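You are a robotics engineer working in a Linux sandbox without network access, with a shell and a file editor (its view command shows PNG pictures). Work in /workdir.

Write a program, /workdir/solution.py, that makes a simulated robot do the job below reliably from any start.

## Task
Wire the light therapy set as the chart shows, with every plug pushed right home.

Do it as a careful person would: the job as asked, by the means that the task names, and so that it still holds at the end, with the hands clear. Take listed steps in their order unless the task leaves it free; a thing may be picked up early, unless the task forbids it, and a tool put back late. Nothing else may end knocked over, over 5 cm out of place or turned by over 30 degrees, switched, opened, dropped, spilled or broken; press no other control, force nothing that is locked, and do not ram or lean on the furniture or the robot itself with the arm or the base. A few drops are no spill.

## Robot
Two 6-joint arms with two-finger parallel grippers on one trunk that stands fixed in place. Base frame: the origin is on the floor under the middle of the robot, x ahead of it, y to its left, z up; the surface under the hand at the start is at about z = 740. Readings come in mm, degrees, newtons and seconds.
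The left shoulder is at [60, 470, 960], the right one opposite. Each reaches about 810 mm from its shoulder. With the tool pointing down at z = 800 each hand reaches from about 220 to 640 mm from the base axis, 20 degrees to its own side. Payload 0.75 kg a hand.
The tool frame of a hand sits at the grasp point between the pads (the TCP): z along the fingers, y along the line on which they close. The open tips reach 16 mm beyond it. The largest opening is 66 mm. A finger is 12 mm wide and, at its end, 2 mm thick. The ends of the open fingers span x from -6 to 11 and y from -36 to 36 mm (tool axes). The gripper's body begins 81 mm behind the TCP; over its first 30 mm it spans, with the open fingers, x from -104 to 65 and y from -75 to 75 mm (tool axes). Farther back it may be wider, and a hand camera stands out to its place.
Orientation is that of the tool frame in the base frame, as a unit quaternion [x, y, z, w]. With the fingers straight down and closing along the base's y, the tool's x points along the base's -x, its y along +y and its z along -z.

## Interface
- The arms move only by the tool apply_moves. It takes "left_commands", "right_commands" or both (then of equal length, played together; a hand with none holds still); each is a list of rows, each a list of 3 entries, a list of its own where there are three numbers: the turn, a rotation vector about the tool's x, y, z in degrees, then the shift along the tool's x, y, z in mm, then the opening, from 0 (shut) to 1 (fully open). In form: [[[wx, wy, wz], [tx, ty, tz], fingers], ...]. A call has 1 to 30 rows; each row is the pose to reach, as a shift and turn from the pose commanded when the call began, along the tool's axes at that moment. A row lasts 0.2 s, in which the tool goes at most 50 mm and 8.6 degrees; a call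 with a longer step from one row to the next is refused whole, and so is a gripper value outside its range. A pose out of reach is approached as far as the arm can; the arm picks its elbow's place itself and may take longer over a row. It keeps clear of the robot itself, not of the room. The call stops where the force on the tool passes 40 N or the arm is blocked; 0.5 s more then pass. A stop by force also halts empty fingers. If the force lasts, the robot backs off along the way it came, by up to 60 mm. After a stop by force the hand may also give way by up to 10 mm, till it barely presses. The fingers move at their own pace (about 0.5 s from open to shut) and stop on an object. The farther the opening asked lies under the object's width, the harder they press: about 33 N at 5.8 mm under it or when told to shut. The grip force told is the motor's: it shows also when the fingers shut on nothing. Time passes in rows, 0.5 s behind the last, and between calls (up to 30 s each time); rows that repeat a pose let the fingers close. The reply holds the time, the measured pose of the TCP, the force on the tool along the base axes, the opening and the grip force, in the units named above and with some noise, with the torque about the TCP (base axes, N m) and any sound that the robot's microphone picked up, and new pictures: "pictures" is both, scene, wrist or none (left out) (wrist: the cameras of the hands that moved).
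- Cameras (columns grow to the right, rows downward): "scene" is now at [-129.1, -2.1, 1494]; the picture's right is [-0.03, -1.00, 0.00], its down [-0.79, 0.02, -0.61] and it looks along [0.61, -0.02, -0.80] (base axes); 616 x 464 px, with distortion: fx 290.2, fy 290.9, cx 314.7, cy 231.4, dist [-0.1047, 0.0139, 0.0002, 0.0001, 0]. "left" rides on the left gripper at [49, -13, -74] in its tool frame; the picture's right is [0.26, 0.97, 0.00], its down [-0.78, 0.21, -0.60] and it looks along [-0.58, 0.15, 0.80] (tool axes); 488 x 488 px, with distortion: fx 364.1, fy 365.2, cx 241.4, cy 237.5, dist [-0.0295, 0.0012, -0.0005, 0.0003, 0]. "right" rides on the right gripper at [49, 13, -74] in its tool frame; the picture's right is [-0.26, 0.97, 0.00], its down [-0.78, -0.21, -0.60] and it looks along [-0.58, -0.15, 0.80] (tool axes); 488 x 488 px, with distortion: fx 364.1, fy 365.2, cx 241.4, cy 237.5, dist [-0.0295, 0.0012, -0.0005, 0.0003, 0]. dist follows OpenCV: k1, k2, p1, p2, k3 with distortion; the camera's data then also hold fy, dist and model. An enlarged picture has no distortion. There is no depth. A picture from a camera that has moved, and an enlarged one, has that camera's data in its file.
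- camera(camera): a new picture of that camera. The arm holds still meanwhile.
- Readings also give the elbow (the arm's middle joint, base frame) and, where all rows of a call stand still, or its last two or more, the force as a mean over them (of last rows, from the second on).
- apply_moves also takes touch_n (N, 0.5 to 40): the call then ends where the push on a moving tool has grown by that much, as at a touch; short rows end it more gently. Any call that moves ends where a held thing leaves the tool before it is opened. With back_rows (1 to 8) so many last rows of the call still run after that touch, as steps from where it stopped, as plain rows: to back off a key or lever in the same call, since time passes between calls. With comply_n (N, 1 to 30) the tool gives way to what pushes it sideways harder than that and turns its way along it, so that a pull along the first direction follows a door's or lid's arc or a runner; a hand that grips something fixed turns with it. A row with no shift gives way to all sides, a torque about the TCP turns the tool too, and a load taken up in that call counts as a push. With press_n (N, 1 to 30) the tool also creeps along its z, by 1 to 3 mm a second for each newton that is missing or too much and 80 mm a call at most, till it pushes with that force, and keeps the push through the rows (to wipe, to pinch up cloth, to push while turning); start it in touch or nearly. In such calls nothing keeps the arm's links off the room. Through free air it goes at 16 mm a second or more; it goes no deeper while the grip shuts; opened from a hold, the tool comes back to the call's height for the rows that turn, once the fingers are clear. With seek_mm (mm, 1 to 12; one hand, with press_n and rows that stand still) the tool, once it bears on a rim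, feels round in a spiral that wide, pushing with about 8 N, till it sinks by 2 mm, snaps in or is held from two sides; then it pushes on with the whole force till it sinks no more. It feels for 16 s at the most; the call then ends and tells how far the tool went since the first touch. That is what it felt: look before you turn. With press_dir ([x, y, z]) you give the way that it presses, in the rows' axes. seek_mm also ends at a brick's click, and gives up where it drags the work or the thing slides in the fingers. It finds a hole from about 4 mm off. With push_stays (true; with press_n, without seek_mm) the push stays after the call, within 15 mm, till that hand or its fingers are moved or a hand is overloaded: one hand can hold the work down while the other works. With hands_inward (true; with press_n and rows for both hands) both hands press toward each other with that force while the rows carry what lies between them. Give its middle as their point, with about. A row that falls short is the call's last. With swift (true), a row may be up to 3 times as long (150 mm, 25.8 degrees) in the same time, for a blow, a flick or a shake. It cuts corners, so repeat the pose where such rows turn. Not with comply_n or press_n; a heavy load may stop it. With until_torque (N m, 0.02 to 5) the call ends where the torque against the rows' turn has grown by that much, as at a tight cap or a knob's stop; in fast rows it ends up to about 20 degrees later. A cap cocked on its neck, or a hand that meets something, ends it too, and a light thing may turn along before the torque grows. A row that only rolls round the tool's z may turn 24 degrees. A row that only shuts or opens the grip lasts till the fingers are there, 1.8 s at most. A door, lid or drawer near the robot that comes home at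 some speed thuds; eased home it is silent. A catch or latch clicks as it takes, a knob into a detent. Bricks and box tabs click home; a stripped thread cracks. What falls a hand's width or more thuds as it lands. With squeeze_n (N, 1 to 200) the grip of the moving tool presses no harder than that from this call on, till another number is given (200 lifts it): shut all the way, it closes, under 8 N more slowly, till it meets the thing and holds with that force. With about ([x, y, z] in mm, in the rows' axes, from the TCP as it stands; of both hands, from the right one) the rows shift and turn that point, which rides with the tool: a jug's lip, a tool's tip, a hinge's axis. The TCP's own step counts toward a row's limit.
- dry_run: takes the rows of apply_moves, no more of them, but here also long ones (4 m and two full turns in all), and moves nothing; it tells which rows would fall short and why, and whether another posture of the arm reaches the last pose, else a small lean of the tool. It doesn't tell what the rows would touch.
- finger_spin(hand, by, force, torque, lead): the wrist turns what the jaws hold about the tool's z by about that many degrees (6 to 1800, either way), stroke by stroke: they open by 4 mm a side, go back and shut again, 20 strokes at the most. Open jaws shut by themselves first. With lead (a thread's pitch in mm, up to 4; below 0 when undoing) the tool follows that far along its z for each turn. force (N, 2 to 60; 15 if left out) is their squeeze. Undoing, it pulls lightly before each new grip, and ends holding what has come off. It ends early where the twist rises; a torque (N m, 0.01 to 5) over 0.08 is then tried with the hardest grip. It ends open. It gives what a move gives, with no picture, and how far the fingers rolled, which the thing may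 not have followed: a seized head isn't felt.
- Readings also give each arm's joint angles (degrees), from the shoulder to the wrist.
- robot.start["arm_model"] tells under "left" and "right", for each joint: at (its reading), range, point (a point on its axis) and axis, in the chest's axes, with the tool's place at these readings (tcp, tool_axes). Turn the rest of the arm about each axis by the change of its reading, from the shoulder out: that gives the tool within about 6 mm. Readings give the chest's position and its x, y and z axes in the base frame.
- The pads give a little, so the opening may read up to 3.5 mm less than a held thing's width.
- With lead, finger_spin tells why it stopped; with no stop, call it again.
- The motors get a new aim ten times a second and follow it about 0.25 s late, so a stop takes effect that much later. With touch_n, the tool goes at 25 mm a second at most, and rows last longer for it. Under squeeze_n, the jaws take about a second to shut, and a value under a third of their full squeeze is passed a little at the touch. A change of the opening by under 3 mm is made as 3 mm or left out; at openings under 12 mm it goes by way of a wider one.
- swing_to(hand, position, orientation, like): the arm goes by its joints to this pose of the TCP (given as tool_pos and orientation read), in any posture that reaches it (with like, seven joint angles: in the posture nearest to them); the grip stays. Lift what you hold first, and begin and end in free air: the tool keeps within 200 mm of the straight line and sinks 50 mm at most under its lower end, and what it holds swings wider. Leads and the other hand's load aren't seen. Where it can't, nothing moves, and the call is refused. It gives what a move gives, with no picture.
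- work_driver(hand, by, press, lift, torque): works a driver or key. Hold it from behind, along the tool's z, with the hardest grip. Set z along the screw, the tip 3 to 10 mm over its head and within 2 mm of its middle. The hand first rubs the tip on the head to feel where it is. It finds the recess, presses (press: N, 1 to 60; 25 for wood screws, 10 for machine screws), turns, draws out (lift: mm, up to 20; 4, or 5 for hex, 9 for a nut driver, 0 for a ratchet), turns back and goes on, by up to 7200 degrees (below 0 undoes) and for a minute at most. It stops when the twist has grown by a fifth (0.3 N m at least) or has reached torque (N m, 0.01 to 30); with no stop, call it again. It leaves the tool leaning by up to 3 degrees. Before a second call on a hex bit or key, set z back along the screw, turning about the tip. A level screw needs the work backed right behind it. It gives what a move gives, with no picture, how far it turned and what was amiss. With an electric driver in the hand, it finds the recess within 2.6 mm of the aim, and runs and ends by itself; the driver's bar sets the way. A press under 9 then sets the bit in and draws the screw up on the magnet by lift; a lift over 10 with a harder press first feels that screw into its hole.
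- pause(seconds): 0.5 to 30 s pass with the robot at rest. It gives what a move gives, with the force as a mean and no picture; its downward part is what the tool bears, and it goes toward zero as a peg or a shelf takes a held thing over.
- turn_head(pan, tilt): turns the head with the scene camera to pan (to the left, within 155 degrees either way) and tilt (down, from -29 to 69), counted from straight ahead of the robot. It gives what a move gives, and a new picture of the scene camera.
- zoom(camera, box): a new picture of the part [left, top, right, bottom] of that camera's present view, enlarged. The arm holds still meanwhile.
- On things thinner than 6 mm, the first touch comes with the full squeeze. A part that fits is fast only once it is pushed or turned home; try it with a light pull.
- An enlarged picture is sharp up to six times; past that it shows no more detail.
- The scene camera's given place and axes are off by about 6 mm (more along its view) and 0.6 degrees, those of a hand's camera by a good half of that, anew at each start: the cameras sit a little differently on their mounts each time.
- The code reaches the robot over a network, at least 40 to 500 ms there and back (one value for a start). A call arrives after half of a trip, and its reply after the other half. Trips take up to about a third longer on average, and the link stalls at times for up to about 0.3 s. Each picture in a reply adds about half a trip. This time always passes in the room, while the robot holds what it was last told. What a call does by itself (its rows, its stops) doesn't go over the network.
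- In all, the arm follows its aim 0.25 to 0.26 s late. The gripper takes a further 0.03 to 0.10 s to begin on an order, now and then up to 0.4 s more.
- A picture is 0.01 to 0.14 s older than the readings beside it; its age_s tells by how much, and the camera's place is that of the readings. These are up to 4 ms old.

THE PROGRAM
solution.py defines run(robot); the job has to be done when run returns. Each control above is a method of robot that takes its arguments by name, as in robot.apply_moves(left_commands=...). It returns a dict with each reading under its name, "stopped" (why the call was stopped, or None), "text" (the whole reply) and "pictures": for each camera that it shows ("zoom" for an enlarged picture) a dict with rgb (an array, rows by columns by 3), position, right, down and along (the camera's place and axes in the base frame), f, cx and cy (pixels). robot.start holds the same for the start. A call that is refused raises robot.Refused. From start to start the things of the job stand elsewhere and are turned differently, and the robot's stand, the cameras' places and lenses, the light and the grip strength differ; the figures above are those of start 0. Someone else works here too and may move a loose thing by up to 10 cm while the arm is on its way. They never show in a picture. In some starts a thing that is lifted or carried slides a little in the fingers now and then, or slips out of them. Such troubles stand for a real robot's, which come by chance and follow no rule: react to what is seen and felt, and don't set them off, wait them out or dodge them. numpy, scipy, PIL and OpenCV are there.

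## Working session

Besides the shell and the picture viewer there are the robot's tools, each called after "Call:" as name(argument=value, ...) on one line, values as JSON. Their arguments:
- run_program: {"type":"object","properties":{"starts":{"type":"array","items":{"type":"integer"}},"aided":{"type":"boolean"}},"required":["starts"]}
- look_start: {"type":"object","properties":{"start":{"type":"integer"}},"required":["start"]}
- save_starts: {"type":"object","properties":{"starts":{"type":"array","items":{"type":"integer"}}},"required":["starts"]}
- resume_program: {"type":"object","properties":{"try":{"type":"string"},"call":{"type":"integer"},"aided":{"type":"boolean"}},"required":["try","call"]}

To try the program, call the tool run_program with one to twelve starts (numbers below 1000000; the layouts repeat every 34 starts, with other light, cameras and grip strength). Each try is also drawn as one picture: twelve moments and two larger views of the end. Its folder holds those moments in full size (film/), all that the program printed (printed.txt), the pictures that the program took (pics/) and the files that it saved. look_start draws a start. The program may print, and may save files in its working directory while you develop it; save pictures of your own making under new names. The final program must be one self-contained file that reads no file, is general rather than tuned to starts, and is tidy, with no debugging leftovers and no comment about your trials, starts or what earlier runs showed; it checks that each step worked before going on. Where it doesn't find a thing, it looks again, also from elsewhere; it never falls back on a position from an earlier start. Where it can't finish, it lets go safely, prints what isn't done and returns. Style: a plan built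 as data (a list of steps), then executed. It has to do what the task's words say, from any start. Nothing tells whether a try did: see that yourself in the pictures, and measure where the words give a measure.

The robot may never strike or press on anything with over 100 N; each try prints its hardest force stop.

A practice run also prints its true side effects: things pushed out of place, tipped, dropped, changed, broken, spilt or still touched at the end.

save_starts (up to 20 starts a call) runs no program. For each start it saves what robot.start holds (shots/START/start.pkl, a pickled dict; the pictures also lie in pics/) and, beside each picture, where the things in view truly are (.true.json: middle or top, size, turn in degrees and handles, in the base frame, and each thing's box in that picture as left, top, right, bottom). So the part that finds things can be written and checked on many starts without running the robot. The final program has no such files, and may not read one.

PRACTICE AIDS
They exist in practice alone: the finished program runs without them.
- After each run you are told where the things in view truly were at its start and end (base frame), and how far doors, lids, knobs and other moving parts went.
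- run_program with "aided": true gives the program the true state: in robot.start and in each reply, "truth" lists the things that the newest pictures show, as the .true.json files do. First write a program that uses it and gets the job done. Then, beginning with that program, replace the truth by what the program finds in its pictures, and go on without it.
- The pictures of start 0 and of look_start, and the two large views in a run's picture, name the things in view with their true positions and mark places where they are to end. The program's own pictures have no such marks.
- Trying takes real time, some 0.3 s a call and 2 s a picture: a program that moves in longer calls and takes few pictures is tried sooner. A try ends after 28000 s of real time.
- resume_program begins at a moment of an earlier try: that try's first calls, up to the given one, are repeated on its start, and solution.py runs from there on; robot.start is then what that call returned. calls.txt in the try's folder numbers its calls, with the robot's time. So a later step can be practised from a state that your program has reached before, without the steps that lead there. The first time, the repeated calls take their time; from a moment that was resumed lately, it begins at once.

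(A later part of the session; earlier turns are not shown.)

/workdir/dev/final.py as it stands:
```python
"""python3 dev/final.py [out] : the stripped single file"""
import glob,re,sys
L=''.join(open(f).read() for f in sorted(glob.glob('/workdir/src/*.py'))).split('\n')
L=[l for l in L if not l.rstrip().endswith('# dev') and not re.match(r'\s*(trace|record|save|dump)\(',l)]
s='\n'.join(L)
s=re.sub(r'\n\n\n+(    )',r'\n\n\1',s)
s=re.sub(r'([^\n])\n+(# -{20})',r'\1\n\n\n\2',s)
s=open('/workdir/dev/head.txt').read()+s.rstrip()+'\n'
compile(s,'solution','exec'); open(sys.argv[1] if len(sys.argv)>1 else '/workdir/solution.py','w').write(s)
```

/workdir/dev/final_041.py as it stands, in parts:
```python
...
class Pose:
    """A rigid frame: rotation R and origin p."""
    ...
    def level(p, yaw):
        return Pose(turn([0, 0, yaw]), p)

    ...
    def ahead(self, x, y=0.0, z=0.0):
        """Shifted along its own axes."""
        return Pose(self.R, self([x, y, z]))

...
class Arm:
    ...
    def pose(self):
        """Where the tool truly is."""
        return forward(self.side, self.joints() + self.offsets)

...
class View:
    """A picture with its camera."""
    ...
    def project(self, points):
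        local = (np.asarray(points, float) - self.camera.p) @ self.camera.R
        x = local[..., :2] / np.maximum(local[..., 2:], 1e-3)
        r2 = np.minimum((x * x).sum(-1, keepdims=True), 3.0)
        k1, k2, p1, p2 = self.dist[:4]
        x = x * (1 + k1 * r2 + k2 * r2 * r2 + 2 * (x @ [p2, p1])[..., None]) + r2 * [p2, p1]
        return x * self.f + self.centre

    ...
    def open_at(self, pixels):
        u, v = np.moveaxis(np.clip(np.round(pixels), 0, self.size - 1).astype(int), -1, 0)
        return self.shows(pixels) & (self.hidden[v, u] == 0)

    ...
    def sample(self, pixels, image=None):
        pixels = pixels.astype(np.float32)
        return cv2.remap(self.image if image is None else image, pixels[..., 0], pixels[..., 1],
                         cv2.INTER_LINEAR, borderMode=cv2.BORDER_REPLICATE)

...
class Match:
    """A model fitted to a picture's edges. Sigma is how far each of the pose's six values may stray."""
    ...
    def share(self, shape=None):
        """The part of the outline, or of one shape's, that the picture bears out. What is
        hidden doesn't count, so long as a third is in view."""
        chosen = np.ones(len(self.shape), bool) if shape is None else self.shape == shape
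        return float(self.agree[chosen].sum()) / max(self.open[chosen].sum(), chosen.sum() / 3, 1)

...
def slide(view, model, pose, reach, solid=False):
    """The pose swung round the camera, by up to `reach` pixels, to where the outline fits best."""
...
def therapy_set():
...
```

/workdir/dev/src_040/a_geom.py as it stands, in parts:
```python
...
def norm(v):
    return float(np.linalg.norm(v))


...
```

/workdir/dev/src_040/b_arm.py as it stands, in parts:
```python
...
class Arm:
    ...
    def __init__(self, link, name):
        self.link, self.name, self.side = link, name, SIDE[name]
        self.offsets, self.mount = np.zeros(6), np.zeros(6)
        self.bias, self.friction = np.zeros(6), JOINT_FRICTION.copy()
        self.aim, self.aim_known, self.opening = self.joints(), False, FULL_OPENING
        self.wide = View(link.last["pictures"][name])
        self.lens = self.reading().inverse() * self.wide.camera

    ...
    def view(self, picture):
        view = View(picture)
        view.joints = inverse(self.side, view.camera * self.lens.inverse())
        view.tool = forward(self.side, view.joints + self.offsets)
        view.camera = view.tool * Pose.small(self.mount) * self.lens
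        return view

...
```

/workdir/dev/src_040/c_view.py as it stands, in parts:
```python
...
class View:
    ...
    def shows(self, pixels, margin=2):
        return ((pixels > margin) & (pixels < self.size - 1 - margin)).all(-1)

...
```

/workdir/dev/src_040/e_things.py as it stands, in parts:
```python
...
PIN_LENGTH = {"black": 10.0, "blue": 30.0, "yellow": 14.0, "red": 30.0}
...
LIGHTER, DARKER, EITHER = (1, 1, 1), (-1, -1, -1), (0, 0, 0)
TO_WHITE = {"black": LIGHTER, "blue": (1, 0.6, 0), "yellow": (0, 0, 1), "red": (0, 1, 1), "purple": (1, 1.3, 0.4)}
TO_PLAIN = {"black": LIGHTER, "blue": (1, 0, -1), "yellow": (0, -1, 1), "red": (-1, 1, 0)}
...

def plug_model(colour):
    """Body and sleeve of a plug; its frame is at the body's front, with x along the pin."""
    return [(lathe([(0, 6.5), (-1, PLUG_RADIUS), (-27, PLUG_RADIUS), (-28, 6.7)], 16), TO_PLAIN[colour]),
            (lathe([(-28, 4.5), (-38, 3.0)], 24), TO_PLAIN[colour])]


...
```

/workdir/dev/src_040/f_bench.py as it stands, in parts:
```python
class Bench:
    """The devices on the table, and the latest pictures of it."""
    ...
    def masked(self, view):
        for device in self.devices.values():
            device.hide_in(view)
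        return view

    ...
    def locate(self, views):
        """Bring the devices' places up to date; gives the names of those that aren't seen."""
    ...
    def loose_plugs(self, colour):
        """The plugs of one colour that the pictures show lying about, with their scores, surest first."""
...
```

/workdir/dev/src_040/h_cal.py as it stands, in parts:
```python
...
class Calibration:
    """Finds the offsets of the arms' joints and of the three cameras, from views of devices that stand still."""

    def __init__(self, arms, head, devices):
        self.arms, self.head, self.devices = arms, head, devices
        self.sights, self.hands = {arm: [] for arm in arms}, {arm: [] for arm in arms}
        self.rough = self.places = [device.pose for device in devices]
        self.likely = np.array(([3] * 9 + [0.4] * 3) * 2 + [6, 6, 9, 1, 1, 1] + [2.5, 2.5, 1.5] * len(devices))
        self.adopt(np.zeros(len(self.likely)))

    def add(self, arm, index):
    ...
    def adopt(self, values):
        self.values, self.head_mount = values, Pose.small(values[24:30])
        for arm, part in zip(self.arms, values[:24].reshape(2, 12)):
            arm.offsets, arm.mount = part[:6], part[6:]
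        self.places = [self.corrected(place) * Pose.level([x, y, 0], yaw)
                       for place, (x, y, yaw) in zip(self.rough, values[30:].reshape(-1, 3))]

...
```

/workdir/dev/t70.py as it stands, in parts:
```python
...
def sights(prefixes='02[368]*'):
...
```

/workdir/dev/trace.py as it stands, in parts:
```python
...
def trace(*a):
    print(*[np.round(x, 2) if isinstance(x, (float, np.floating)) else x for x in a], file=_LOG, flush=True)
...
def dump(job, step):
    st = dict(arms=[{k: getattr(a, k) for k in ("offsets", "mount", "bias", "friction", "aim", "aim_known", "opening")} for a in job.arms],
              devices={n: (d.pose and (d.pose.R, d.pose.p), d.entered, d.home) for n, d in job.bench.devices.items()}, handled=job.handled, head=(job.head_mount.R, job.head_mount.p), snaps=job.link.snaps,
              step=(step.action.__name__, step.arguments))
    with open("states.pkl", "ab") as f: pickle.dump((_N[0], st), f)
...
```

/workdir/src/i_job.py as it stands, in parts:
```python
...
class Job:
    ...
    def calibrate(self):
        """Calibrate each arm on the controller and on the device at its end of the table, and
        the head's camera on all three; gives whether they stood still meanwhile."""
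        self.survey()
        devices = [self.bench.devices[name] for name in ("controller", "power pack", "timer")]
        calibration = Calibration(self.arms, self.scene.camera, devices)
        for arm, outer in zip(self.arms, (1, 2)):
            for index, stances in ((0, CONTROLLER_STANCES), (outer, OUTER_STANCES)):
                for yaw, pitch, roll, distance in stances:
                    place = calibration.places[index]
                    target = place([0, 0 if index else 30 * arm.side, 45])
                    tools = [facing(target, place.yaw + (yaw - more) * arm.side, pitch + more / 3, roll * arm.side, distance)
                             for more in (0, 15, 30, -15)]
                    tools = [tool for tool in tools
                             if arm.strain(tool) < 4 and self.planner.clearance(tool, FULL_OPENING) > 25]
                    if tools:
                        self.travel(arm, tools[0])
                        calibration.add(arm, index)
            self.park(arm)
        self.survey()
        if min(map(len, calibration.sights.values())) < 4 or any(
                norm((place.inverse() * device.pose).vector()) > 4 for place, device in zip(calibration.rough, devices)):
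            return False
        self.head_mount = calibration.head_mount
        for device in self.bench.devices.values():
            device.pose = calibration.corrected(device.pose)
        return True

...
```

```bash
cd /workdir && cat > dev/t101.py <<'E'
import pickle,numpy as np
rows=pickle.load(open('/workdir/dev/wood.pkl','rb'))
ramp=lambda x,a,b:np.clip((x-a)/(b-a),0,1)
old=lambda c:ramp(c[:,0]/(c[:,2]+1),1.12,1.18).mean()
new=lambda c:ramp(c[:,0]/(c[:,1]+1),0.96,1.02).mean()
for s,cam,b,t in rows:
    if old(b)<.6 or old(t)>.3 or new(b)<.6 or new(t)>.3: print(s,cam,len(b),len(t),'board %.2f %.2f table %.2f %.2f'%(old(b),new(b),old(t),new(t)),np.median(b,0).round(),np.median(t,0).round())
E
python3 dev/t101.py
```

```text
100 left 984 216 board 0.97 0.99 table 0.30 0.18 [190. 162. 132.] [142. 167. 147.]
40 left 971 187 board 0.96 0.98 table 0.36 0.16 [199. 171. 140.] [129. 153. 135.]
44 right 1196 228 board 0.93 0.95 table 0.32 0.16 [179. 158. 129.] [127. 152. 132.]
45 left 1110 240 board 0.93 0.96 table 0.35 0.15 [162. 142. 113.] [115. 139. 119.]
53 scene 2093 546 board 0.94 0.98 table 0.18 0.31 [226. 196. 158.] [167. 195. 172.]
53 left 1502 315 board 0.96 0.98 table 0.34 0.16 [188. 155. 120.] [128. 142. 119.]
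70 right 1105 208 board 0.92 0.93 table 0.34 0.06 [198. 175. 142.] [119. 143. 123.]
72 left 1479 293 board 0.94 0.96 table 0.38 0.22 [189. 161. 132.] [136. 158. 137.]
75 left 1302 247 board 0.97 0.98 table 0.32 0.13 [181. 153. 123.] [132. 153. 133.]
75 right 1027 192 board 0.92 0.95 table 0.41 0.20 [191. 166. 134.] [129. 151. 133.]
83 scene 2093 546 board 0.94 0.97 table 0.33 0.33 [206. 179. 143.] [136. 159. 137.]
83 left 1389 272 board 0.96 0.97 table 0.33 0.14 [192. 169. 139.] [107. 131. 114.]
83 right 1298 283 board 0.93 0.94 table 0.46 0.18 [157. 139. 112.] [ 89. 105.  90.]
85 left 1252 240 board 0.95 0.97 table 0.32 0.00 [173. 149. 122.] [115. 139. 123.]
88 scene 2093 546 board 0.95 0.99 table 0.33 0.33 [226. 190. 150.] [165. 187. 161.]
117 scene 2093 546 board 0.93 0.98 table 0.33 0.33 [219. 191. 156.] [151. 180. 161.]
117 right 1052 206 board 0.92 0.94 table 0.39 0.21 [167. 149. 125.] [105. 127. 114.]
134 right 1156 228 board 0.93 0.95 table 0.34 0.19 [171. 150. 122.] [114. 136. 118.]
48 scene 2093 546 board 0.97 0.99 table 0.35 0.33 [236. 188. 144.] [146. 158. 129.]
48 right 726 204 board 0.86 0.88 table 0.33 0.19 [186. 158. 129.] [120. 135. 115.]
52 scene 2093 546 board 0.96 0.99 table 0.32 0.29 [198. 168. 133.] [139. 154. 132.]
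52 right 991 219 board 0.92 0.94 table 0.33 0.19 [181. 155. 125.] [125. 147. 125.]
55 left 1294 260 board 0.96 0.97 table 0.33 0.17 [179. 152. 120.] [130. 152. 130.]
67 right 1428 307 board 0.93 0.92 table 0.34 0.14 [159. 139. 113.] [113. 135. 120.]
68 scene 2093 546 board 0.95 0.99 table 0.32 0.33 [230. 196. 155.] [164. 186. 158.]
68 left 1091 211 board 0.97 0.99 table 0.35 0.03 [148. 126. 101.] [108. 126. 108.]
68 right 1202 237 board 0.88 0.90 table 0.35 0.18 [194. 174. 144.] [105. 128. 112.]
80 scene 2093 546 board 0.94 0.97 table 0.21 0.32 [215. 186. 153.] [159. 188. 168.]
80 right 1549 333 board 0.75 0.79 table 0.33 0.24 [176. 155. 130.] [82. 94. 78.]
81 left 1199 240 board 0.95 0.98 table 0.32 0.17 [189. 161. 124.] [129. 152. 125.]
148 scene 2093 546 board 0.96 0.99 table 0.32 0.33 [226. 188. 147.] [164. 184. 156.]
148 right 1159 223 board 0.84 0.87 table 0.33 0.22 [217. 186. 150.] [ 84. 102.  81.]
149 right 837 192 board 0.92 0.94 table 0.35 0.20 [205. 176. 146.] [137. 159. 141.]
150 scene 2093 546 board 0.95 0.99 table 0.33 0.33 [250. 215. 174.] [172. 189. 163.]
156 left 743 205 board 0.95 0.97 table 0.31 0.16 [180. 158. 128.] [128. 155. 134.]
156 right 1060 202 board 0.93 0.94 table 0.35 0.09 [173. 154. 123.] [119. 145. 125.]
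158 left 1222 261 board 0.97 0.98 table 0.59 0.34 [200. 158. 117.] [145. 154. 124.]
158 right 1195 225 board 0.89 0.91 table 0.54 0.37 [189. 155. 119.] [79. 92. 69.]
160 scene 2093 546 board 0.94 0.98 table 0.33 0.31 [230. 200. 160.] [164. 189. 164.]
160 left 683 196 board 0.95 0.97 table 0.38 0.17 [192. 166. 135.] [137. 161. 141.]
160 right 1069 212 board 0.93 0.95 table 0.31 0.07 [160. 140. 114.] [114. 135. 117.]
161 scene 2093 546 board 0.90 0.94 table 0.33 0.33 [202. 189. 159.] [129. 160. 145.]
165 scene 2093 546 board 0.94 0.97 table 0.33 0.33 [219. 192. 151.] [154. 158. 129.]
165 right 1401 301 board 0.92 0.94 table 0.33 0.25 [199. 161. 124.] [124. 135. 109.]
166 left 1243 248 board 0.95 0.97 table 0.30 0.16 [192. 164. 135.] [136. 158. 138.]
166 right 1425 305 board 0.93 0.96 table 0.43 0.20 [175. 148. 116.] [112. 130. 111.]
167 right 1286 242 board 0.94 0.96 table 0.33 0.05 [188. 159. 126.] [121. 140. 119.]
204 left 1138 232 board 0.97 0.98 table 0.30 0.12 [149. 125.  97.] [105. 123. 102.]
204 right 1585 337 board 0.91 0.93 table 0.38 0.21 [189. 168. 135.] [104. 119.  99.]
205 left 1203 243 board 0.96 0.98 table 0.34 0.20 [185. 155. 123.] [130. 150. 127.]
205 right 1122 212 board 0.86 0.91 table 0.35 0.12 [173. 146. 118.] [109. 124. 105.]
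206 left 1273 240 board 0.97 0.99 table 0.38 0.20 [216. 187. 149.] [158. 186. 157.]
206 right 1122 214 board 0.88 0.92 table 0.36 0.08 [189. 169. 139.] [102. 124. 108.]
207 scene 2093 546 board 0.94 0.97 table 0.25 0.32 [222. 194. 157.] [156. 185. 162.]
208 scene 2093 546 board 0.95 0.99 table 0.33 0.33 [219. 182. 141.] [156. 172. 146.]
208 right 1176 231 board 0.92 0.94 table 0.42 0.31 [206. 172. 132.] [130. 145. 118.]
210 scene 2093 546 board 0.96 0.99 table 0.33 0.31 [241. 199. 155.] [166. 179. 150.]
210 left 1348 282 board 0.97 0.99 table 0.35 0.12 [142. 117.  91.] [89. 98. 81.]
210 right 1364 258 board 0.95 0.96 table 0.36 0.16 [198. 166. 129.] [140. 159. 133.]
211 left 1298 251 board 0.97 0.98 table 0.34 0.10 [198. 163. 126.] [141. 161. 135.]
211 right 537 140 board 0.92 0.93 table 0.46 0.25 [186. 154. 122.] [122. 138. 116.]
212 left 971 200 board 0.96 0.99 table 0.38 0.06 [217. 185. 155.] [141. 167. 149.]
213 right 958 196 board 0.94 0.95 table 0.42 0.24 [157. 138. 110.] [108. 128. 110.]
215 left 1121 237 board 0.96 0.97 table 0.32 0.14 [186. 163. 133.] [134. 162. 143.]
215 right 852 180 board 0.92 0.93 table 0.32 0.17 [170. 151. 126.] [ 85. 107.  92.]
219 scene 2093 546 board 0.94 0.98 table 0.33 0.33 [233. 203. 163.] [159. 177. 153.]
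219 left 1358 260 board 0.96 0.98 table 0.31 0.17 [215. 184. 150.] [128. 151. 130.]
219 right 1372 291 board 0.93 0.96 table 0.44 0.23 [177. 153. 123.] [106. 125. 109.]
222 right 967 205 board 0.92 0.95 table 0.35 0.20 [218. 189. 151.] [155. 178. 154.]
223 left 1498 315 board 0.95 0.97 table 0.42 0.25 [190. 160. 126.] [122. 133. 111.]
225 left 1290 256 board 0.96 0.98 table 0.34 0.17 [176. 145. 113.] [117. 134. 113.]
225 right 1127 212 board 0.92 0.92 table 0.63 0.45 [172. 157. 127.] [123. 147. 128.]
230 left 1399 277 board 0.96 0.97 table 0.30 0.15 [188. 158. 117.] [ 97. 114.  87.]
230 right 933 191 board 0.93 0.94 table 0.40 0.10 [153. 134. 105.] [ 99. 119.  99.]
231 right 1400 311 board 0.93 0.94 table 0.49 0.24 [206. 180. 148.] [116. 130. 110.]
232 left 1320 252 board 0.95 0.96 table 0.34 0.18 [179. 154. 123.] [103. 123. 104.]
232 right 1085 208 board 0.92 0.94 table 0.41 0.19 [187. 159. 128.] [74. 91. 73.]
250 left 1150 236 board 0.97 0.97 table 0.33 0.16 [186. 158. 125.] [140. 163. 139.]
250 right 1466 323 board 0.76 0.79 table 0.50 0.65 [184. 159. 130.] [ 94. 102.  80.]
259 left 1258 248 board 0.96 0.96 table 0.31 0.10 [190. 167. 134.] [130. 157. 136.]
259 right 633 169 board 0.90 0.92 table 0.39 0.18 [187. 160. 129.] [134. 154. 134.]
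260 scene 2093 546 board 0.96 0.99 table 0.30 0.28 [215. 180. 139.] [156. 174. 145.]
260 left 1475 304 board 0.95 0.95 table 0.44 0.23 [176. 154. 126.] [122. 145. 123.]
260 right 1247 239 board 0.86 0.90 table 0.41 0.25 [173. 150. 126.] [67. 83. 69.]
262 scene 2093 546 board 0.94 0.99 table 0.23 0.31 [205. 177. 143.] [149. 176. 154.]
262 left 1482 327 board 0.95 0.95 table 0.42 0.21 [161. 145. 121.] [100. 126. 112.]
263 scene 2093 546 board 0.94 0.98 table 0.33 0.30 [206. 181. 147.] [134. 154. 132.]
267 left 710 204 board 0.91 0.96 table 0.33 0.16 [195. 172. 142.] [132. 159. 141.]
268 left 1219 236 board 0.94 0.96 table 0.31 0.05 [164. 140. 113.] [116. 137. 117.]
268 right 1116 212 board 0.93 0.95 table 0.43 0.15 [182. 157. 126.] [102. 122. 106.]
270 scene 2093 546 board 0.94 0.98 table 0.33 0.33 [201. 174. 142.] [142. 164. 146.]
270 left 991 216 board 0.97 0.99 table 0.34 0.17 [189. 162. 132.] [139. 164. 143.]
271 left 1239 243 board 0.94 0.97 table 0.38 0.35 [228. 183. 146.] [138. 150. 126.]
271 right 1160 230 board 0.94 0.96 table 0.39 0.23 [186. 160. 127.] [132. 153. 132.]
276 scene 2093 546 board 0.94 0.99 table 0.33 0.33 [224. 194. 156.] [164. 191. 167.]
276 right 1239 241 board 0.91 0.91 table 0.32 0.02 [178. 156. 129.] [112. 131. 116.]
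278 scene 2093 546 board 0.94 0.98 table 0.31 0.31 [213. 187. 152.] [141. 166. 146.]
286 scene 2093 546 board 0.95 0.99 table 0.32 0.33 [212. 180. 139.] [138. 159. 132.]
286 left 1088 216 board 0.99 1.00 table 0.41 0.25 [178. 145. 110.] [107. 119.  98.]
286 right 1235 236 board 0.91 0.94 table 0.31 0.14 [199. 168. 127.] [130. 145. 120.]
289 right 1183 236 board 0.94 0.95 table 0.34 0.20 [183. 158. 128.] [130. 152. 132.]
292 left 1357 256 board 0.95 0.97 table 0.30 0.15 [189. 162. 130.] [124. 148. 124.]
292 right 1302 287 board 0.94 0.94 table 0.40 0.16 [196. 171. 133.] [138. 162. 137.]
293 left 1568 338 board 0.96 0.97 table 0.34 0.15 [181. 158. 128.] [113. 138. 120.]
294 left 1193 256 board 0.96 0.98 table 0.41 0.27 [182. 146. 112.] [133. 144. 119.]
294 right 1236 238 board 0.86 0.90 table 0.33 0.10 [191. 168. 141.] [ 89. 109.  91.]
296 scene 2093 546 board 0.93 0.97 table 0.31 0.30 [219. 192. 159.] [156. 181. 162.]
296 left 1531 332 board 0.96 0.97 table 0.46 0.30 [224. 194. 159.] [122. 148. 127.]
296 right 1403 297 board 0.92 0.94 table 0.36 0.16 [171. 149. 121.] [121. 144. 127.]
297 left 1389 263 board 0.96 0.97 table 0.32 0.13 [187. 160. 129.] [118. 140. 121.]
304 left 1339 271 board 0.99 1.00 table 0.37 0.28 [207. 170. 132.] [151. 170. 143.]
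304 right 1053 224 board 0.94 0.95 table 0.34 0.19 [183. 157. 122.] [122. 142. 117.]
305 right 1155 230 board 0.93 0.94 table 0.35 0.21 [246. 214. 174.] [173. 199. 177.]
328 left 1499 306 board 0.96 0.97 table 0.49 0.26 [191. 162. 130.] [140. 160. 132.]
328 right 1195 227 board 0.87 0.89 table 0.37 0.18 [166. 146. 118.] [ 87. 105.  87.]
93 left 1353 260 board 0.96 0.98 table 0.35 0.13 [198. 167. 131.] [120. 140. 118.]
93 right 1016 198 board 0.90 0.92 table 0.38 0.24 [208. 176. 144.] [110. 128. 108.]
352 scene 2093 546 board 0.94 0.97 table 0.33 0.33 [215. 185. 146.] [156. 180. 154.]
352 left 1136 228 board 0.97 0.99 table 0.38 0.14 [184. 154. 120.] [136. 157. 131.]
352 right 1191 229 board 0.81 0.83 table 0.31 0.27 [166. 141. 113.] [71. 82. 63.]
356 left 1595 322 board 0.96 0.97 table 0.59 0.47 [198. 163. 126.] [140. 153. 125.]
356 right 755 164 board 0.92 0.93 table 0.42 0.22 [182. 157. 125.] [118. 139. 121.]
358 scene 2093 546 board 0.93 0.99 table 0.33 0.33 [204. 180. 150.] [138. 164. 147.]
358 right 1340 273 board 0.92 0.94 table 0.39 0.20 [194. 173. 141.] [130. 158. 139.]
361 left 1251 246 board 0.95 0.97 table 0.37 0.18 [183. 157. 128.] [124. 147. 130.]
362 left 1581 322 board 0.95 0.96 table 0.45 0.22 [198. 169. 135.] [143. 164. 139.]
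366 right 1272 259 board 0.94 0.96 table 0.37 0.25 [192. 164. 130.] [132. 151. 129.]
367 left 1219 237 board 0.97 0.98 table 0.34 0.19 [170. 147. 119.] [112. 134. 117.]
369 scene 2093 546 board 0.92 0.97 table 0.33 0.29 [182. 166. 137.] [129. 137. 120.]
369 left 1271 243 board 0.95 0.98 table 0.34 0.12 [177. 146. 113.] [113. 129. 107.]
369 right 1077 204 board 0.92 0.93 table 0.40 0.16 [190. 162. 132.] [118. 137. 117.]
370 left 1234 242 board 0.95 0.97 table 0.34 0.20 [179. 144. 112.] [124. 138. 114.]
370 right 1367 301 board 0.94 0.96 table 0.44 0.37 [173. 142. 107.] [111. 123. 102.]
371 right 1588 351 board 0.95 0.95 table 0.36 0.19 [174. 148. 120.] [109. 130. 114.]
0 scene 2093 546 board 0.93 0.99 table 0.30 0.33 [207. 181. 152.] [143. 172. 156.]
1 left 1496 321 board 0.96 0.96 table 0.36 0.15 [194. 167. 135.] [127. 149. 128.]
11 left 1379 280 board 0.94 0.92 table 0.32 0.10 [185. 173. 143.] [130. 167. 149.]
11 right 782 196 board 0.92 0.94 table 0.33 0.15 [174. 151. 122.] [ 86. 105.  87.]
12 scene 2093 546 board 0.93 0.97 table 0.30 0.29 [206. 184. 150.] [143. 172. 152.]
12 left 1078 210 board 0.96 0.99 table 0.35 0.18 [206. 173. 141.] [149. 172. 150.]
13 left 1219 244 board 0.96 0.97 table 0.37 0.17 [176. 152. 121.] [112. 133. 113.]
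14 scene 2093 546 board 0.94 0.98 table 0.31 0.31 [193. 170. 137.] [126. 148. 128.]
14 left 1086 216 board 0.99 1.00 table 0.46 0.26 [188. 153. 117.] [112. 127. 103.]
16 scene 2093 546 board 0.93 0.99 table 0.33 0.33 [219. 190. 156.] [143. 161. 140.]
16 left 1626 331 board 0.95 0.97 table 0.56 0.41 [162. 139. 112.] [110. 128. 110.]
16 right 792 180 board 0.92 0.94 table 0.32 0.17 [200. 174. 142.] [130. 154. 135.]
17 left 1196 225 board 0.96 0.97 table 0.37 0.12 [178. 151. 120.] [117. 137. 116.]
17 right 570 176 board 0.88 0.91 table 0.38 0.19 [174. 151. 128.] [126. 147. 130.]
18 scene 2093 546 board 0.95 0.99 table 0.33 0.33 [219. 184. 146.] [153. 171. 147.]
18 right 1104 240 board 0.94 0.95 table 0.34 0.23 [195. 166. 132.] [138. 160. 137.]
19 scene 2093 546 board 0.97 0.99 table 0.33 0.33 [216. 179. 135.] [154. 171. 140.]
19 left 1160 240 board 0.95 0.97 table 0.30 0.14 [192. 165. 132.] [129. 154. 131.]
19 right 1268 240 board 0.92 0.95 table 0.35 0.20 [182. 161. 131.] [132. 158. 140.]
2 right 1171 232 board 0.94 0.96 table 0.31 0.21 [208. 178. 141.] [122. 141. 118.]
20 right 1333 293 board 0.93 0.88 table 0.32 0.11 [176. 154. 124.] [128. 151. 132.]
21 right 1374 304 board 0.91 0.92 table 0.52 0.51 [174. 153. 125.] [118. 139. 123.]
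22 left 1636 330 board 0.94 0.96 table 0.36 0.20 [170. 148. 123.] [120. 140. 123.]
23 scene 2093 546 board 0.93 0.96 table 0.33 0.33 [205. 183. 152.] [146. 177. 160.]
23 right 1133 222 board 0.86 0.89 table 0.34 0.19 [162. 145. 127.] [102. 124. 112.]
24 scene 2093 546 board 0.95 0.99 table 0.32 0.33 [225. 192. 155.] [155. 179. 156.]
24 right 1466 304 board 0.93 0.96 table 0.37 0.24 [167. 142. 114.] [112. 131. 114.]
26 left 934 208 board 0.96 0.97 table 0.35 0.18 [178. 159. 128.] [105. 131. 111.]
26 right 1053 232 board 0.94 0.96 table 0.34 0.23 [178. 144. 110.] [111. 122. 100.]
27 left 1508 326 board 0.94 0.95 table 0.37 0.16 [177. 154. 125.] [ 88. 108.  91.]
27 right 1143 220 board 0.95 0.96 table 0.67 0.19 [175. 137. 103.] [112. 120.  96.]
29 left 1260 236 board 0.95 0.97 table 0.35 0.13 [152. 128. 102.] [ 98. 114.  98.]
29 right 1133 224 board 0.48 0.78 table 0.21 0.06 [167. 163. 145.] [ 97. 131. 123.]
3 scene 2093 546 board 0.97 0.99 table 0.33 0.33 [237. 198. 154.] [157. 177. 148.]
3 left 1116 220 board 0.98 1.00 table 0.34 0.20 [221. 184. 145.] [154. 175. 148.]
3 right 1248 252 board 0.94 0.96 table 0.31 0.28 [188. 154. 115.] [131. 145. 118.]
30 left 1269 253 board 0.06 0.15 table 0.13 0.00 [170. 174. 158.] [118. 170. 162.]
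32 left 1267 253 board 0.99 0.97 table 0.36 0.10 [186. 161. 133.] [129. 155. 138.]
4 right 868 193 board 0.91 0.93 table 0.39 0.21 [202. 177. 142.] [134. 155. 133.]
5 left 1170 230 board 0.97 0.97 table 0.31 0.09 [168. 148. 120.] [ 97. 120. 105.]
5 right 1511 336 board 0.92 0.91 table 0.40 0.19 [218. 201. 167.] [153. 191. 170.]
7 right 1017 190 board 0.92 0.94 table 0.39 0.18 [164. 148. 121.] [112. 140. 125.]
8 left 1061 224 board 0.97 0.98 table 0.33 0.18 [199. 172. 139.] [129. 152. 129.]
9 left 1488 293 board 0.96 0.98 table 0.34 0.17 [208. 175. 141.] [152. 176. 153.]
```

```bash
cd /workdir; cat > dev/t102.py <<'E'
import sys,glob,json,os,pickle
from multiprocessing import Pool
exec(open('/workdir/dev/final_041.py').read())
LAY=pickle.load(open('/workdir/dev/layouts.pkl','rb')); dev=therapy_set()['controller']
def load(f):
    p=json.load(open(f)); p['rgb']=cv2.imread(f[:-4]+'png')[...,::-1]; return View(p)
def white(v,pose):
    face=v.project(pose([(0,y,z) for y in range(-100,101,4) for z in range(10,57,4)]))
    return np.median(v.sample(face[None])[0][v.open_at(face)],axis=0)
def one(d):
    s=int(d.split('start')[1]); t=LAY[s%34]['light controller']; pose=Pose.level([*t['centre'][:2],740],t['yaw']+90).ahead(-60); out={}
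    for cam,pat,sl in (('scene','zoom',slice(1,2)),('left','left',slice(1,5)),('right','right',slice(1,5))):
        ws=[]
        for f in sorted(glob.glob(d+f'/pics/0*_{pat}.json'))[sl]:
            v=load(f); m=Match(v,dev.model,slide(v,dev.model,pose,70 if cam!='scene' else 25),(15,15,15,5,5,5),(14,10,6,4,3,2,2))
            if m.share()>.4: ws.append(white(v,m.pose))
        if ws: out[s,cam]=np.array(ws)
    return out
ds=[d for d in sorted(glob.glob('/workdir/runs/0*_start*')) if d.split('start')[1].isdigit() and d.split('/')[-1][:3]>='018' and len(glob.glob(d+'/pics/*.png'))>100]
W={}
for o in Pool(4).map(one,ds): W.update(o)
pickle.dump(W,open('/workdir/dev/white.pkl','wb')); print(len(ds),len(W))
E
nproc; time python3 dev/t102.py; cat > dev/t103.py <<'E'
import pickle,numpy as np
np.set_printoptions(precision=3,suppress=True,linewidth=150)
W=pickle.load(open('/workdir/dev/white.pkl','rb')); rows=[r for r in pickle.load(open('/workdir/dev/wood.pkl','rb')) if r[:2] in W]
ch=lambda c:np.c_[c[...,0]/c[...,2],c[...,0]/c[...,1]]
for cams in (('scene',),('left','right')):
    R=[r for r in rows if r[1] in cams]; w=np.array([np.median(W[r[:2]],0) for r in R]); b=np.array([np.median(r[2],0) for r in R])
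    t=np.array([np.median(r[3][np.argsort(-r[3][:,1]/(r[3][:,0]+r[3][:,2]+30))[:len(r[3])//2]],0) for r in R])
    print(cams,len(R),'white',np.median(w,0),'max',w.max(0),'within-run sd',np.mean([ch(W[r[:2]]).std(0) for r in R],0))
    for n,c in (('white',w),('board',b),('board/w',b/w),('table',t),('table/w',t/w)): print(n.ljust(8),*np.percentile(ch(c),[0,2,50,98,100],axis=0).T,ch(c).std(0))
E
python3 dev/t103.py
```

```text
2
119 288
('scene',) 96 white [145.577 148.406 140.322] max [175.203 186.113 186.844] within-run sd [0. 0.]
white    [0.84  0.893 1.022 1.129 1.182] [0.877 0.906 0.977 1.035 1.061] [0.056 0.029]
board    [1.196 1.257 1.431 1.558 1.636] [1.043 1.081 1.157 1.219 1.251] [0.074 0.032]
board/w  [1.358 1.368 1.4   1.437 1.446] [1.149 1.164 1.184 1.198 1.201] [0.017 0.009]
table    [0.81  0.856 0.978 1.079 1.124] [0.764 0.788 0.855 0.906 0.93 ] [0.053 0.026]
table/w  [0.94  0.942 0.959 0.973 0.986] [0.855 0.86  0.875 0.884 0.885] [0.008 0.006]
('left', 'right') 191 white [128.498 132.111 125.727] max [182.131 191.357 186.058] within-run sd [0.014 0.008]
white    [0.875 0.92  1.024 1.157 1.202] [0.889 0.912 0.974 1.042 1.061] [0.056 0.03 ]
board    [1.233 1.29  1.428 1.609 1.708] [1.059 1.093 1.159 1.236 1.267] [0.077 0.034]
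board/w  [1.249 1.31  1.4   1.452 1.478] [1.119 1.163 1.19  1.222 1.226] [0.035 0.014]
table    [0.838 0.884 0.975 1.106 1.145] [0.769 0.797 0.847 0.914 0.999] [0.054 0.028]
table/w  [0.925 0.933 0.955 0.977 0.998] [0.833 0.848 0.873 0.895 0.965] [0.011 0.012]
real	0m43.359s
user	1m24.136s
sys	0m0.778s
```

```bash
cd /workdir && cp -r src dev/src_041 && grep -n "View(" src/*.py dev/trace.py dev/resume.py dev/_state.py dev/t42.py; grep -n "head_mount" src/*.py dev/trace.py dev/resume.py | cut -c1-170; sed -n 1,12p src/c_view.py; sed -n 18,36p src/h_cal.py
```

```text
src/b_arm.py:80:        self.wide = View(link.last["pictures"][name])
src/b_arm.py:118:        view = View(picture)
src/i_job.py:248:        self.scene = self.scene or View(self.link.call("turn_head", pan=0, tilt=50)["pictures"]["scene"])
src/i_job.py:251:        views = [View(self.link.call("zoom", camera="scene", box=box)["pictures"]["zoom"]) for box in boxes]
dev/t42.py:18:    vs=[View(pic(run,C,k)) for k in z]
src/h_cal.py:39:        self.values, self.head_mount = values, Pose.small(values[24:30])
src/h_cal.py:47:        head = self.head * self.head_mount
src/i_job.py:178:        self.scene, self.head_mount = None, Pose()  # the whole picture of the head's camera, and that camera's offset
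src/i_job.py:253:            view.camera = view.camera * self.head_mount
src/i_job.py:283:        self.head_mount = calibration.head_mount
dev/trace.py:26:              devices={n: (d.pose and (d.pose.R, d.pose.p), d.entered, d.home) for n, d in job.bench.devices.items()}, handled=job.handled, head=(job.head
dev/resume.py:26:    job.handled=STATE["handled"]; job.head_mount=Pose(*STATE["head"])
# ---------------------------------------------------------------- pictures and edge models

class View:
    """A picture with its camera."""

    def __init__(self, picture):
        self.image = picture["rgb"].astype(np.float32)
        u, _, vt = np.linalg.svd(np.array([picture["right"], picture["down"], picture["along"]], float).T)
        self.camera = Pose(u @ vt, picture["position"])
        self.f = np.array([picture["f"], picture.get("fy", picture["f"])])
        self.centre = np.array([picture["cx"], picture["cy"]])
        self.dist = np.array(picture.get("dist", np.zeros(5)), float)
        self.likely = np.array(([3] * 9 + [0.4] * 3) * 2 + [6, 6, 9, 1, 1, 1] + [2.5, 2.5, 1.5] * len(devices))
        self.adopt(np.zeros(len(self.likely)))

    def add(self, arm, index):
        """Take a picture of one of the devices and, if it is made out, fit the offsets anew."""
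        view, model = arm.look(), self.devices[index].model
        hand = Match(view, [(finger, LIGHTER) for finger in fingers(FULL_OPENING)], view.tool,
                     (3, 3, 3, 0.4, 0.4, 0.4), (16, 10, 5, 3, 2))
        arm.hide_fingers(view)
        start = slide(view, model, self.places[index], 70 if len(self.sights[arm]) < 2 else 40)
        match = Match(view, model, start, (15, 15, 15, 5, 5, 5), (14, 10, 6, 4, 3, 2, 2))
        trace("cal", self.devices[index].name, round(match.share(), 2), (self.places[index].inverse() * match.pose).vector(), round(hand.share(), 2))
        if match.share() > 0.45:
            spread = np.linalg.inv(match.firmness + 1e-3 * np.eye(6)) + np.diag(np.square([0.5] * 3 + [0.2] * 3))
            weight = np.linalg.cholesky(np.linalg.inv(spread)).T
            self.sights[arm].append((index, view.joints, view.camera.inverse() * match.pose, weight))
            self.hands[arm].append((arm.lens * view.camera.inverse() * hand.pose).p)
            self.adopt(least_squares(self.misses, self.values, loss="soft_l1", f_scale=2, ftol=1e-4).x)
            trace("   ", self.values, round(float(np.sum(self.misses(self.values) ** 2)), 1))
```

```bash
cd /workdir && python3 - <<'E'
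import re
def sub(f,a,b):
    s=open(f).read(); assert s.count(a)==1,(f,a,s.count(a)); open(f,'w').write(s.replace(a,b))
sub('src/c_view.py','''    """A picture with its camera."""

    def __init__(self, picture):
        self.image = picture["rgb"].astype(np.float32)
''','''    """A picture with its camera. Gains scale its three colours."""

    def __init__(self, picture, gains=1.0):
        self.image = picture["rgb"].astype(np.float32) * np.float32(gains)
''')
sub('src/b_arm.py','view = View(picture)\n','view = View(picture, self.gains)\n')
sub('src/b_arm.py','self.offsets, self.mount = np.zeros(6), np.zeros(6)','self.offsets, self.mount, self.gains = np.zeros(6), np.zeros(6), np.ones(3)')
sub('src/e_things.py','''def plug_model(colour):''','''def white_balance(view, controller):
    """The gains that take a picture's colour cast out, judged by the white front of the controller at this pose."""
    pixels = view.project(controller([(0, y, z) for y in range(-100, 101, 4) for z in range(10, 57, 4)]))
    seen = view.sample(pixels[None])[0] * view.shows(pixels)[:, None] + WHITE
    cast = seen[np.argsort(-seen.min(1))[:len(seen) // 3]].mean(0) / WHITE
    return np.clip(cast.mean() / cast, 0.8, 1.25)


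def plug_model(colour):''')
sub('src/e_things.py','''TO_WHITE = {''','''WHITE = np.array([1.0, 1.025, 0.98])  # an upright white face, in the light that the table throws on it
TO_WHITE = {''')
sub('src/h_cal.py','''            self.adopt(least_squares(''','''            if index == 0:
                arm.gains *= white_balance(view, match.pose) ** (1 / len(self.sights[arm]))
                trace("gains", arm.name, arm.gains * 100)
            self.adopt(least_squares(''')
sub('src/h_cal.py','''"""Finds the offsets of the arms' joints and of the three cameras, from views of devices that stand still."""''','''"""Finds the offsets of the arms' joints and of the three cameras, from views of devices that stand still.
    The first device is the controller, which also gives the hands' cameras their white balance."""''')
sub('src/i_job.py','''["pictures"]["zoom"]) for box in boxes]''','''["pictures"]["zoom"], self.gains) for box in boxes]''')
sub('src/i_job.py','''        self.scene, self.head_mount = None, Pose()  # the whole picture of the head's camera, and that camera's offset
''','''        self.scene, self.head_mount, self.gains = None, Pose(), np.ones(3)  # of the head's camera
''')
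sub('src/i_job.py','''        calibration = Calibration(''','''        self.gains *= white_balance(self.bench.views[1], devices[0].pose)
        trace("gains", "scene", self.gains * 100)
        calibration = Calibration(''')
E
python3 dev/final.py /tmp/f.py && sed -e 's#/workdir/dev/final_041.py#/tmp/f.py#' -e 's#ws.append(white(v,m.pose))#ws.append(130/white_balance(v,m.pose))#' dev/t102.py > /tmp/t102.py && python3 /tmp/t102.py && python3 dev/t103.py
```

```text
119 288
('scene',) 96 white [129.888 129.706 130.122] max [139.373 131.182 141.44 ] within-run sd [0. 0.]
white    [0.836 0.884 0.999 1.092 1.14 ] [0.908 0.937 1.001 1.052 1.086] [0.05  0.027]
board    [1.196 1.257 1.431 1.558 1.636] [1.043 1.081 1.157 1.219 1.251] [0.074 0.032]
board/w  [1.393 1.401 1.435 1.466 1.477] [1.125 1.137 1.155 1.167 1.17 ] [0.016 0.007]
table    [0.81  0.856 0.978 1.079 1.124] [0.764 0.788 0.855 0.906 0.93 ] [0.053 0.026]
table/w  [0.964 0.966 0.983 0.996 1.   ] [0.835 0.838 0.853 0.861 0.862] [0.008 0.006]
('left', 'right') 191 white [129.874 130.074 130.147] max [139.073 132.168 138.963] within-run sd [0.008 0.005]
white    [0.867 0.907 0.997 1.117 1.148] [0.923 0.944 0.998 1.061 1.077] [0.049 0.027]
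board    [1.233 1.29  1.428 1.609 1.708] [1.059 1.093 1.159 1.236 1.267] [0.077 0.034]
board/w  [1.322 1.351 1.437 1.49  1.507] [1.117 1.14  1.16  1.184 1.193] [0.033 0.012]
table    [0.838 0.884 0.975 1.106 1.145] [0.769 0.797 0.847 0.914 0.999] [0.054 0.028]
table/w  [0.95  0.963 0.982 1.007 1.024] [0.811 0.826 0.851 0.87  0.963] [0.011 0.012]
```

```bash
cd /workdir && cat > dev/t104.py <<'E'
"""first survey under extreme casts, then balanced"""
import sys,glob,json,os,pickle
from multiprocessing import Pool
exec(open('/tmp/f.py').read())
LAY=pickle.load(open('/workdir/dev/layouts.pkl','rb'))
TN={'controller':'light controller','blue panel':'blue light panel','red panel':'red light panel','timer':'session timer','power pack':'power pack'}
def one(a):
    d,cast=a; s=int(d.split('start')[1]); ps=[]
    for f in sorted(glob.glob(d+'/pics/0*_zoom.json'))[:3]:
        p=json.load(open(f)); p['rgb']=cv2.imread(f[:-4]+'png')[...,::-1]; ps.append(p)
    t=LAY[s%34]['light controller']; g=white_balance(View(ps[1]),Pose.level([*t['centre'][:2],740],t['yaw']+90).ahead(-60))
    for p in ps: p['rgb']=np.clip(p['rgb']*g*cast,0,255).astype(np.uint8)
    b=Bench(); vs=[View(p) for p in ps]; miss=b.locate(vs)
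    if miss: return f'BAD {s} {cast} {miss}'
    g=white_balance(vs[1],b.devices['controller'].pose); vs=[View(p,g) for p in ps]; miss=b.locate(vs); b.views=[b.masked(v) for v in vs]
    err=max(norm(v.pose([v.size[0]/2,0,0])[:2]-LAY[s%34][TN[n]]['centre'][:2]) for n,v in b.devices.items())
    P=[b.loose_plugs(c) for c in PIN_LENGTH]; bad=miss or err>38 or any(len(p)<2 or p[1][0]<.9 for p in P)
    return f"{'BAD' if bad else 'ok'} {s} {cast} {(g*cast).round(2)} {err:.0f} {min(q[0] for p in P for q in p):.2f}"
C=[(.86,1.02,1.14),(1.13,1,.86),(.95,1.1,.95),(1.06,.9,1.06)]
jobs=[(d,C[(i+j)%4]) for i,d in enumerate(sorted(glob.glob('/workdir/runs/041*'))) for j in (0,1)]
for r in Pool(2).map(one,jobs): print(r)
E
time python3 dev/t104.py
```

```text
ok 352 (0.86, 1.02, 1.14) [1.   1.01 1.01] 19 1.17
ok 352 (1.13, 1, 0.86) [1.   1.   0.99] 19 1.17
BAD 353 (1.13, 1, 0.86) [1. 1. 1.] 11 1.15
BAD 353 (0.95, 1.1, 0.95) [1. 1. 1.] 11 1.15
BAD 356 (0.95, 1.1, 0.95) [1. 1. 1.] 15 1.23
BAD 356 (1.06, 0.9, 1.06) [1.01 1.   1.01] 15 1.24
ok 358 (1.06, 0.9, 1.06) [1.01 1.   1.01] 7 1.13
ok 358 (0.86, 1.02, 1.14) [1.   1.   1.01] 7 1.18
ok 361 (0.86, 1.02, 1.14) [1.   1.01 1.01] 19 1.22
ok 361 (1.13, 1, 0.86) [0.99 1.   1.  ] 19 1.22
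ok 362 (1.13, 1, 0.86) [1.   1.   0.99] 10 1.09
ok 362 (0.95, 1.1, 0.95) [1. 1. 1.] 10 1.09
ok 363 (0.95, 1.1, 0.95) [1. 1. 1.] 10 1.14
ok 363 (1.06, 0.9, 1.06) [1.01 1.   1.01] 10 1.14
ok 366 (1.06, 0.9, 1.06) [1.01 1.01 1.01] 10 1.19
ok 366 (0.86, 1.02, 1.14) [1.   1.01 1.01] 10 1.19
ok 367 (0.86, 1.02, 1.14) [1.   1.   1.02] 15 1.12
ok 367 (1.13, 1, 0.86) [1.   0.99 1.  ] 15 1.12
ok 369 (1.13, 1, 0.86) [1. 1. 1.] 16 1.04
ok 369 (0.95, 1.1, 0.95) [1. 1. 1.] 16 1.04
ok 370 (0.95, 1.1, 0.95) [0.99 1.   1.  ] 22 1.14
ok 370 (1.06, 0.9, 1.06) [1.   1.01 1.01] 22 1.14
BAD 371 (1.06, 0.9, 1.06) [1.01 1.01 1.01] 13 0.86
BAD 371 (0.86, 1.02, 1.14) [1.   1.01 1.01] 13 0.86
real	4m59.731s
user	9m6.371s
sys	0m7.951s
```

```bash
cd /workdir && cat > /tmp/t.py <<'E'
import sys,glob,json,os,pickle
exec(open('/tmp/f.py').read())
for s in (353,356,371):
    ps=[]
    for f in sorted(glob.glob(f'/workdir/runs/041_start{s}/pics/0*_zoom.json'))[:3]:
        p=json.load(open(f)); p['rgb']=cv2.imread(f[:-4]+'png')[...,::-1]; ps.append(p)
    b=Bench(); vs=[View(p) for p in ps]; b.locate(vs); g=white_balance(vs[1],b.devices['controller'].pose)
    for gg in (np.ones(3),g):
        vs=[View(p,gg) for p in ps]; miss=b.locate(vs); b.views=[b.masked(v) for v in vs]
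        print(s,gg.round(2),miss,{c:[(round(q,2),*p.p[:2].round().astype(int).tolist()) for q,p in b.loose_plugs(c)] for c in PIN_LENGTH})
E
python3 /tmp/t.py
```

```text
353 [1. 1. 1.] [] {'black': [(np.float64(1.12), 438, 19)], 'blue': [(np.float64(1.29), 394, -73), (np.float64(1.28), 436, -74)], 'yellow': [(np.float64(1.28), 310, -73), (np.float64(1.25), 352, -73)], 'red': [(np.float64(1.29), 354, 21), (np.float64(1.28), 312, 21)]}
353 [1.02 1.   0.98] [] {'black': [(np.float64(1.16), 438, 19)], 'blue': [(np.float64(1.28), 394, -73), (np.float64(1.28), 436, -74)], 'yellow': [(np.float64(1.28), 310, -73), (np.float64(1.25), 352, -73)], 'red': [(np.float64(1.28), 354, 21), (np.float64(1.28), 312, 21)]}
356 [1. 1. 1.] [] {'black': [(np.float64(1.22), 415, 165)], 'blue': [(np.float64(1.29), 372, 74), (np.float64(1.28), 413, 73)], 'yellow': [(np.float64(1.26), 330, 74), (np.float64(1.26), 288, 74)], 'red': [(np.float64(1.26), 331, 168), (np.float64(1.25), 290, 167)]}
356 [1.01 1.01 0.99] [] {'black': [(np.float64(1.23), 415, 165)], 'blue': [(np.float64(1.29), 372, 74), (np.float64(1.27), 413, 73)], 'yellow': [(np.float64(1.26), 330, 74), (np.float64(1.25), 288, 74)], 'red': [(np.float64(1.26), 331, 168), (np.float64(1.25), 290, 167)]}
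371 [1. 1. 1.] [] {'black': [(np.float64(0.89), 428, 13), (np.float64(0.84), 385, 16)], 'blue': [(np.float64(1.27), 427, -79), (np.float64(1.26), 385, -77)], 'yellow': [(np.float64(1.27), 300, -74), (np.float64(1.23), 342, -75)], 'red': [(np.float64(1.29), 305, 21), (np.float64(1.28), 347, 18)]}
371 [1.02 1.01 0.98] [] {'black': [(np.float64(0.93), 428, 13), (np.float64(0.86), 385, 16)], 'blue': [(np.float64(1.27), 385, -77), (np.float64(1.27), 427, -79)], 'yellow': [(np.float64(1.27), 300, -73), (np.float64(1.22), 343, -75)], 'red': [(np.float64(1.29), 305, 21), (np.float64(1.28), 347, 18)]}
```

```bash
cd /workdir && python3 dev/final.py && python3 dev/names.py solution.py | head -2 && cp solution.py dev/final_042.py && cp -r src dev/src_042 && diff dev/final_041.py solution.py; awk 'length>130' solution.py
```

```text
undefined set()
unused {'run'} set()
194c194
<         self.offsets, self.mount = np.zeros(6), np.zeros(6)
---
>         self.offsets, self.mount, self.gains = np.zeros(6), np.zeros(6), np.ones(3)
235c235
<         view = View(picture)
---
>         view = View(picture, self.gains)
317c317
<     """A picture with its camera."""
---
>     """A picture with its camera. Gains scale its three colours."""
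319,320c319,320
<     def __init__(self, picture):
<         self.image = picture["rgb"].astype(np.float32)
---
>     def __init__(self, picture, gains=1.0):
>         self.image = picture["rgb"].astype(np.float32) * np.float32(gains)
510a511
> WHITE = np.array([1.0, 1.025, 0.98])  # an upright white face, in the light that the table throws on it
528a530,537
> def white_balance(view, controller):
>     """The gains that take a picture's colour cast out, judged by the white front of the controller at this pose."""
>     pixels = view.project(controller([(0, y, z) for y in range(-100, 101, 4) for z in range(10, 57, 4)]))
>     seen = view.sample(pixels[None])[0] * view.shows(pixels)[:, None] + WHITE
>     cast = seen[np.argsort(-seen.min(1))[:len(seen) // 3]].mean(0) / WHITE
>     return np.clip(cast.mean() / cast, 0.8, 1.25)
> 
> 
1022c1031,1032
<     """Finds the offsets of the arms' joints and of the three cameras, from views of devices that stand still."""
---
>     """Finds the offsets of the arms' joints and of the three cameras, from views of devices that stand still.
>     The first device is the controller, which also gives the hands' cameras their white balance."""
1043a1054,1055
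>             if index == 0:
>                 arm.gains *= white_balance(view, match.pose) ** (1 / len(self.sights[arm]))
1230c1242
<         self.scene, self.head_mount = None, Pose()  # the whole picture of the head's camera, and that camera's offset
---
>         self.scene, self.head_mount, self.gains = None, Pose(), np.ones(3)  # of the head's camera
1302c1314
<         views = [View(self.link.call("zoom", camera="scene", box=box)["pictures"]["zoom"]) for box in boxes]
---
>         views = [View(self.link.call("zoom", camera="scene", box=box)["pictures"]["zoom"], self.gains) for box in boxes]
1315a1328
>         self.gains *= white_balance(self.bench.views[1], devices[0].pose)
```

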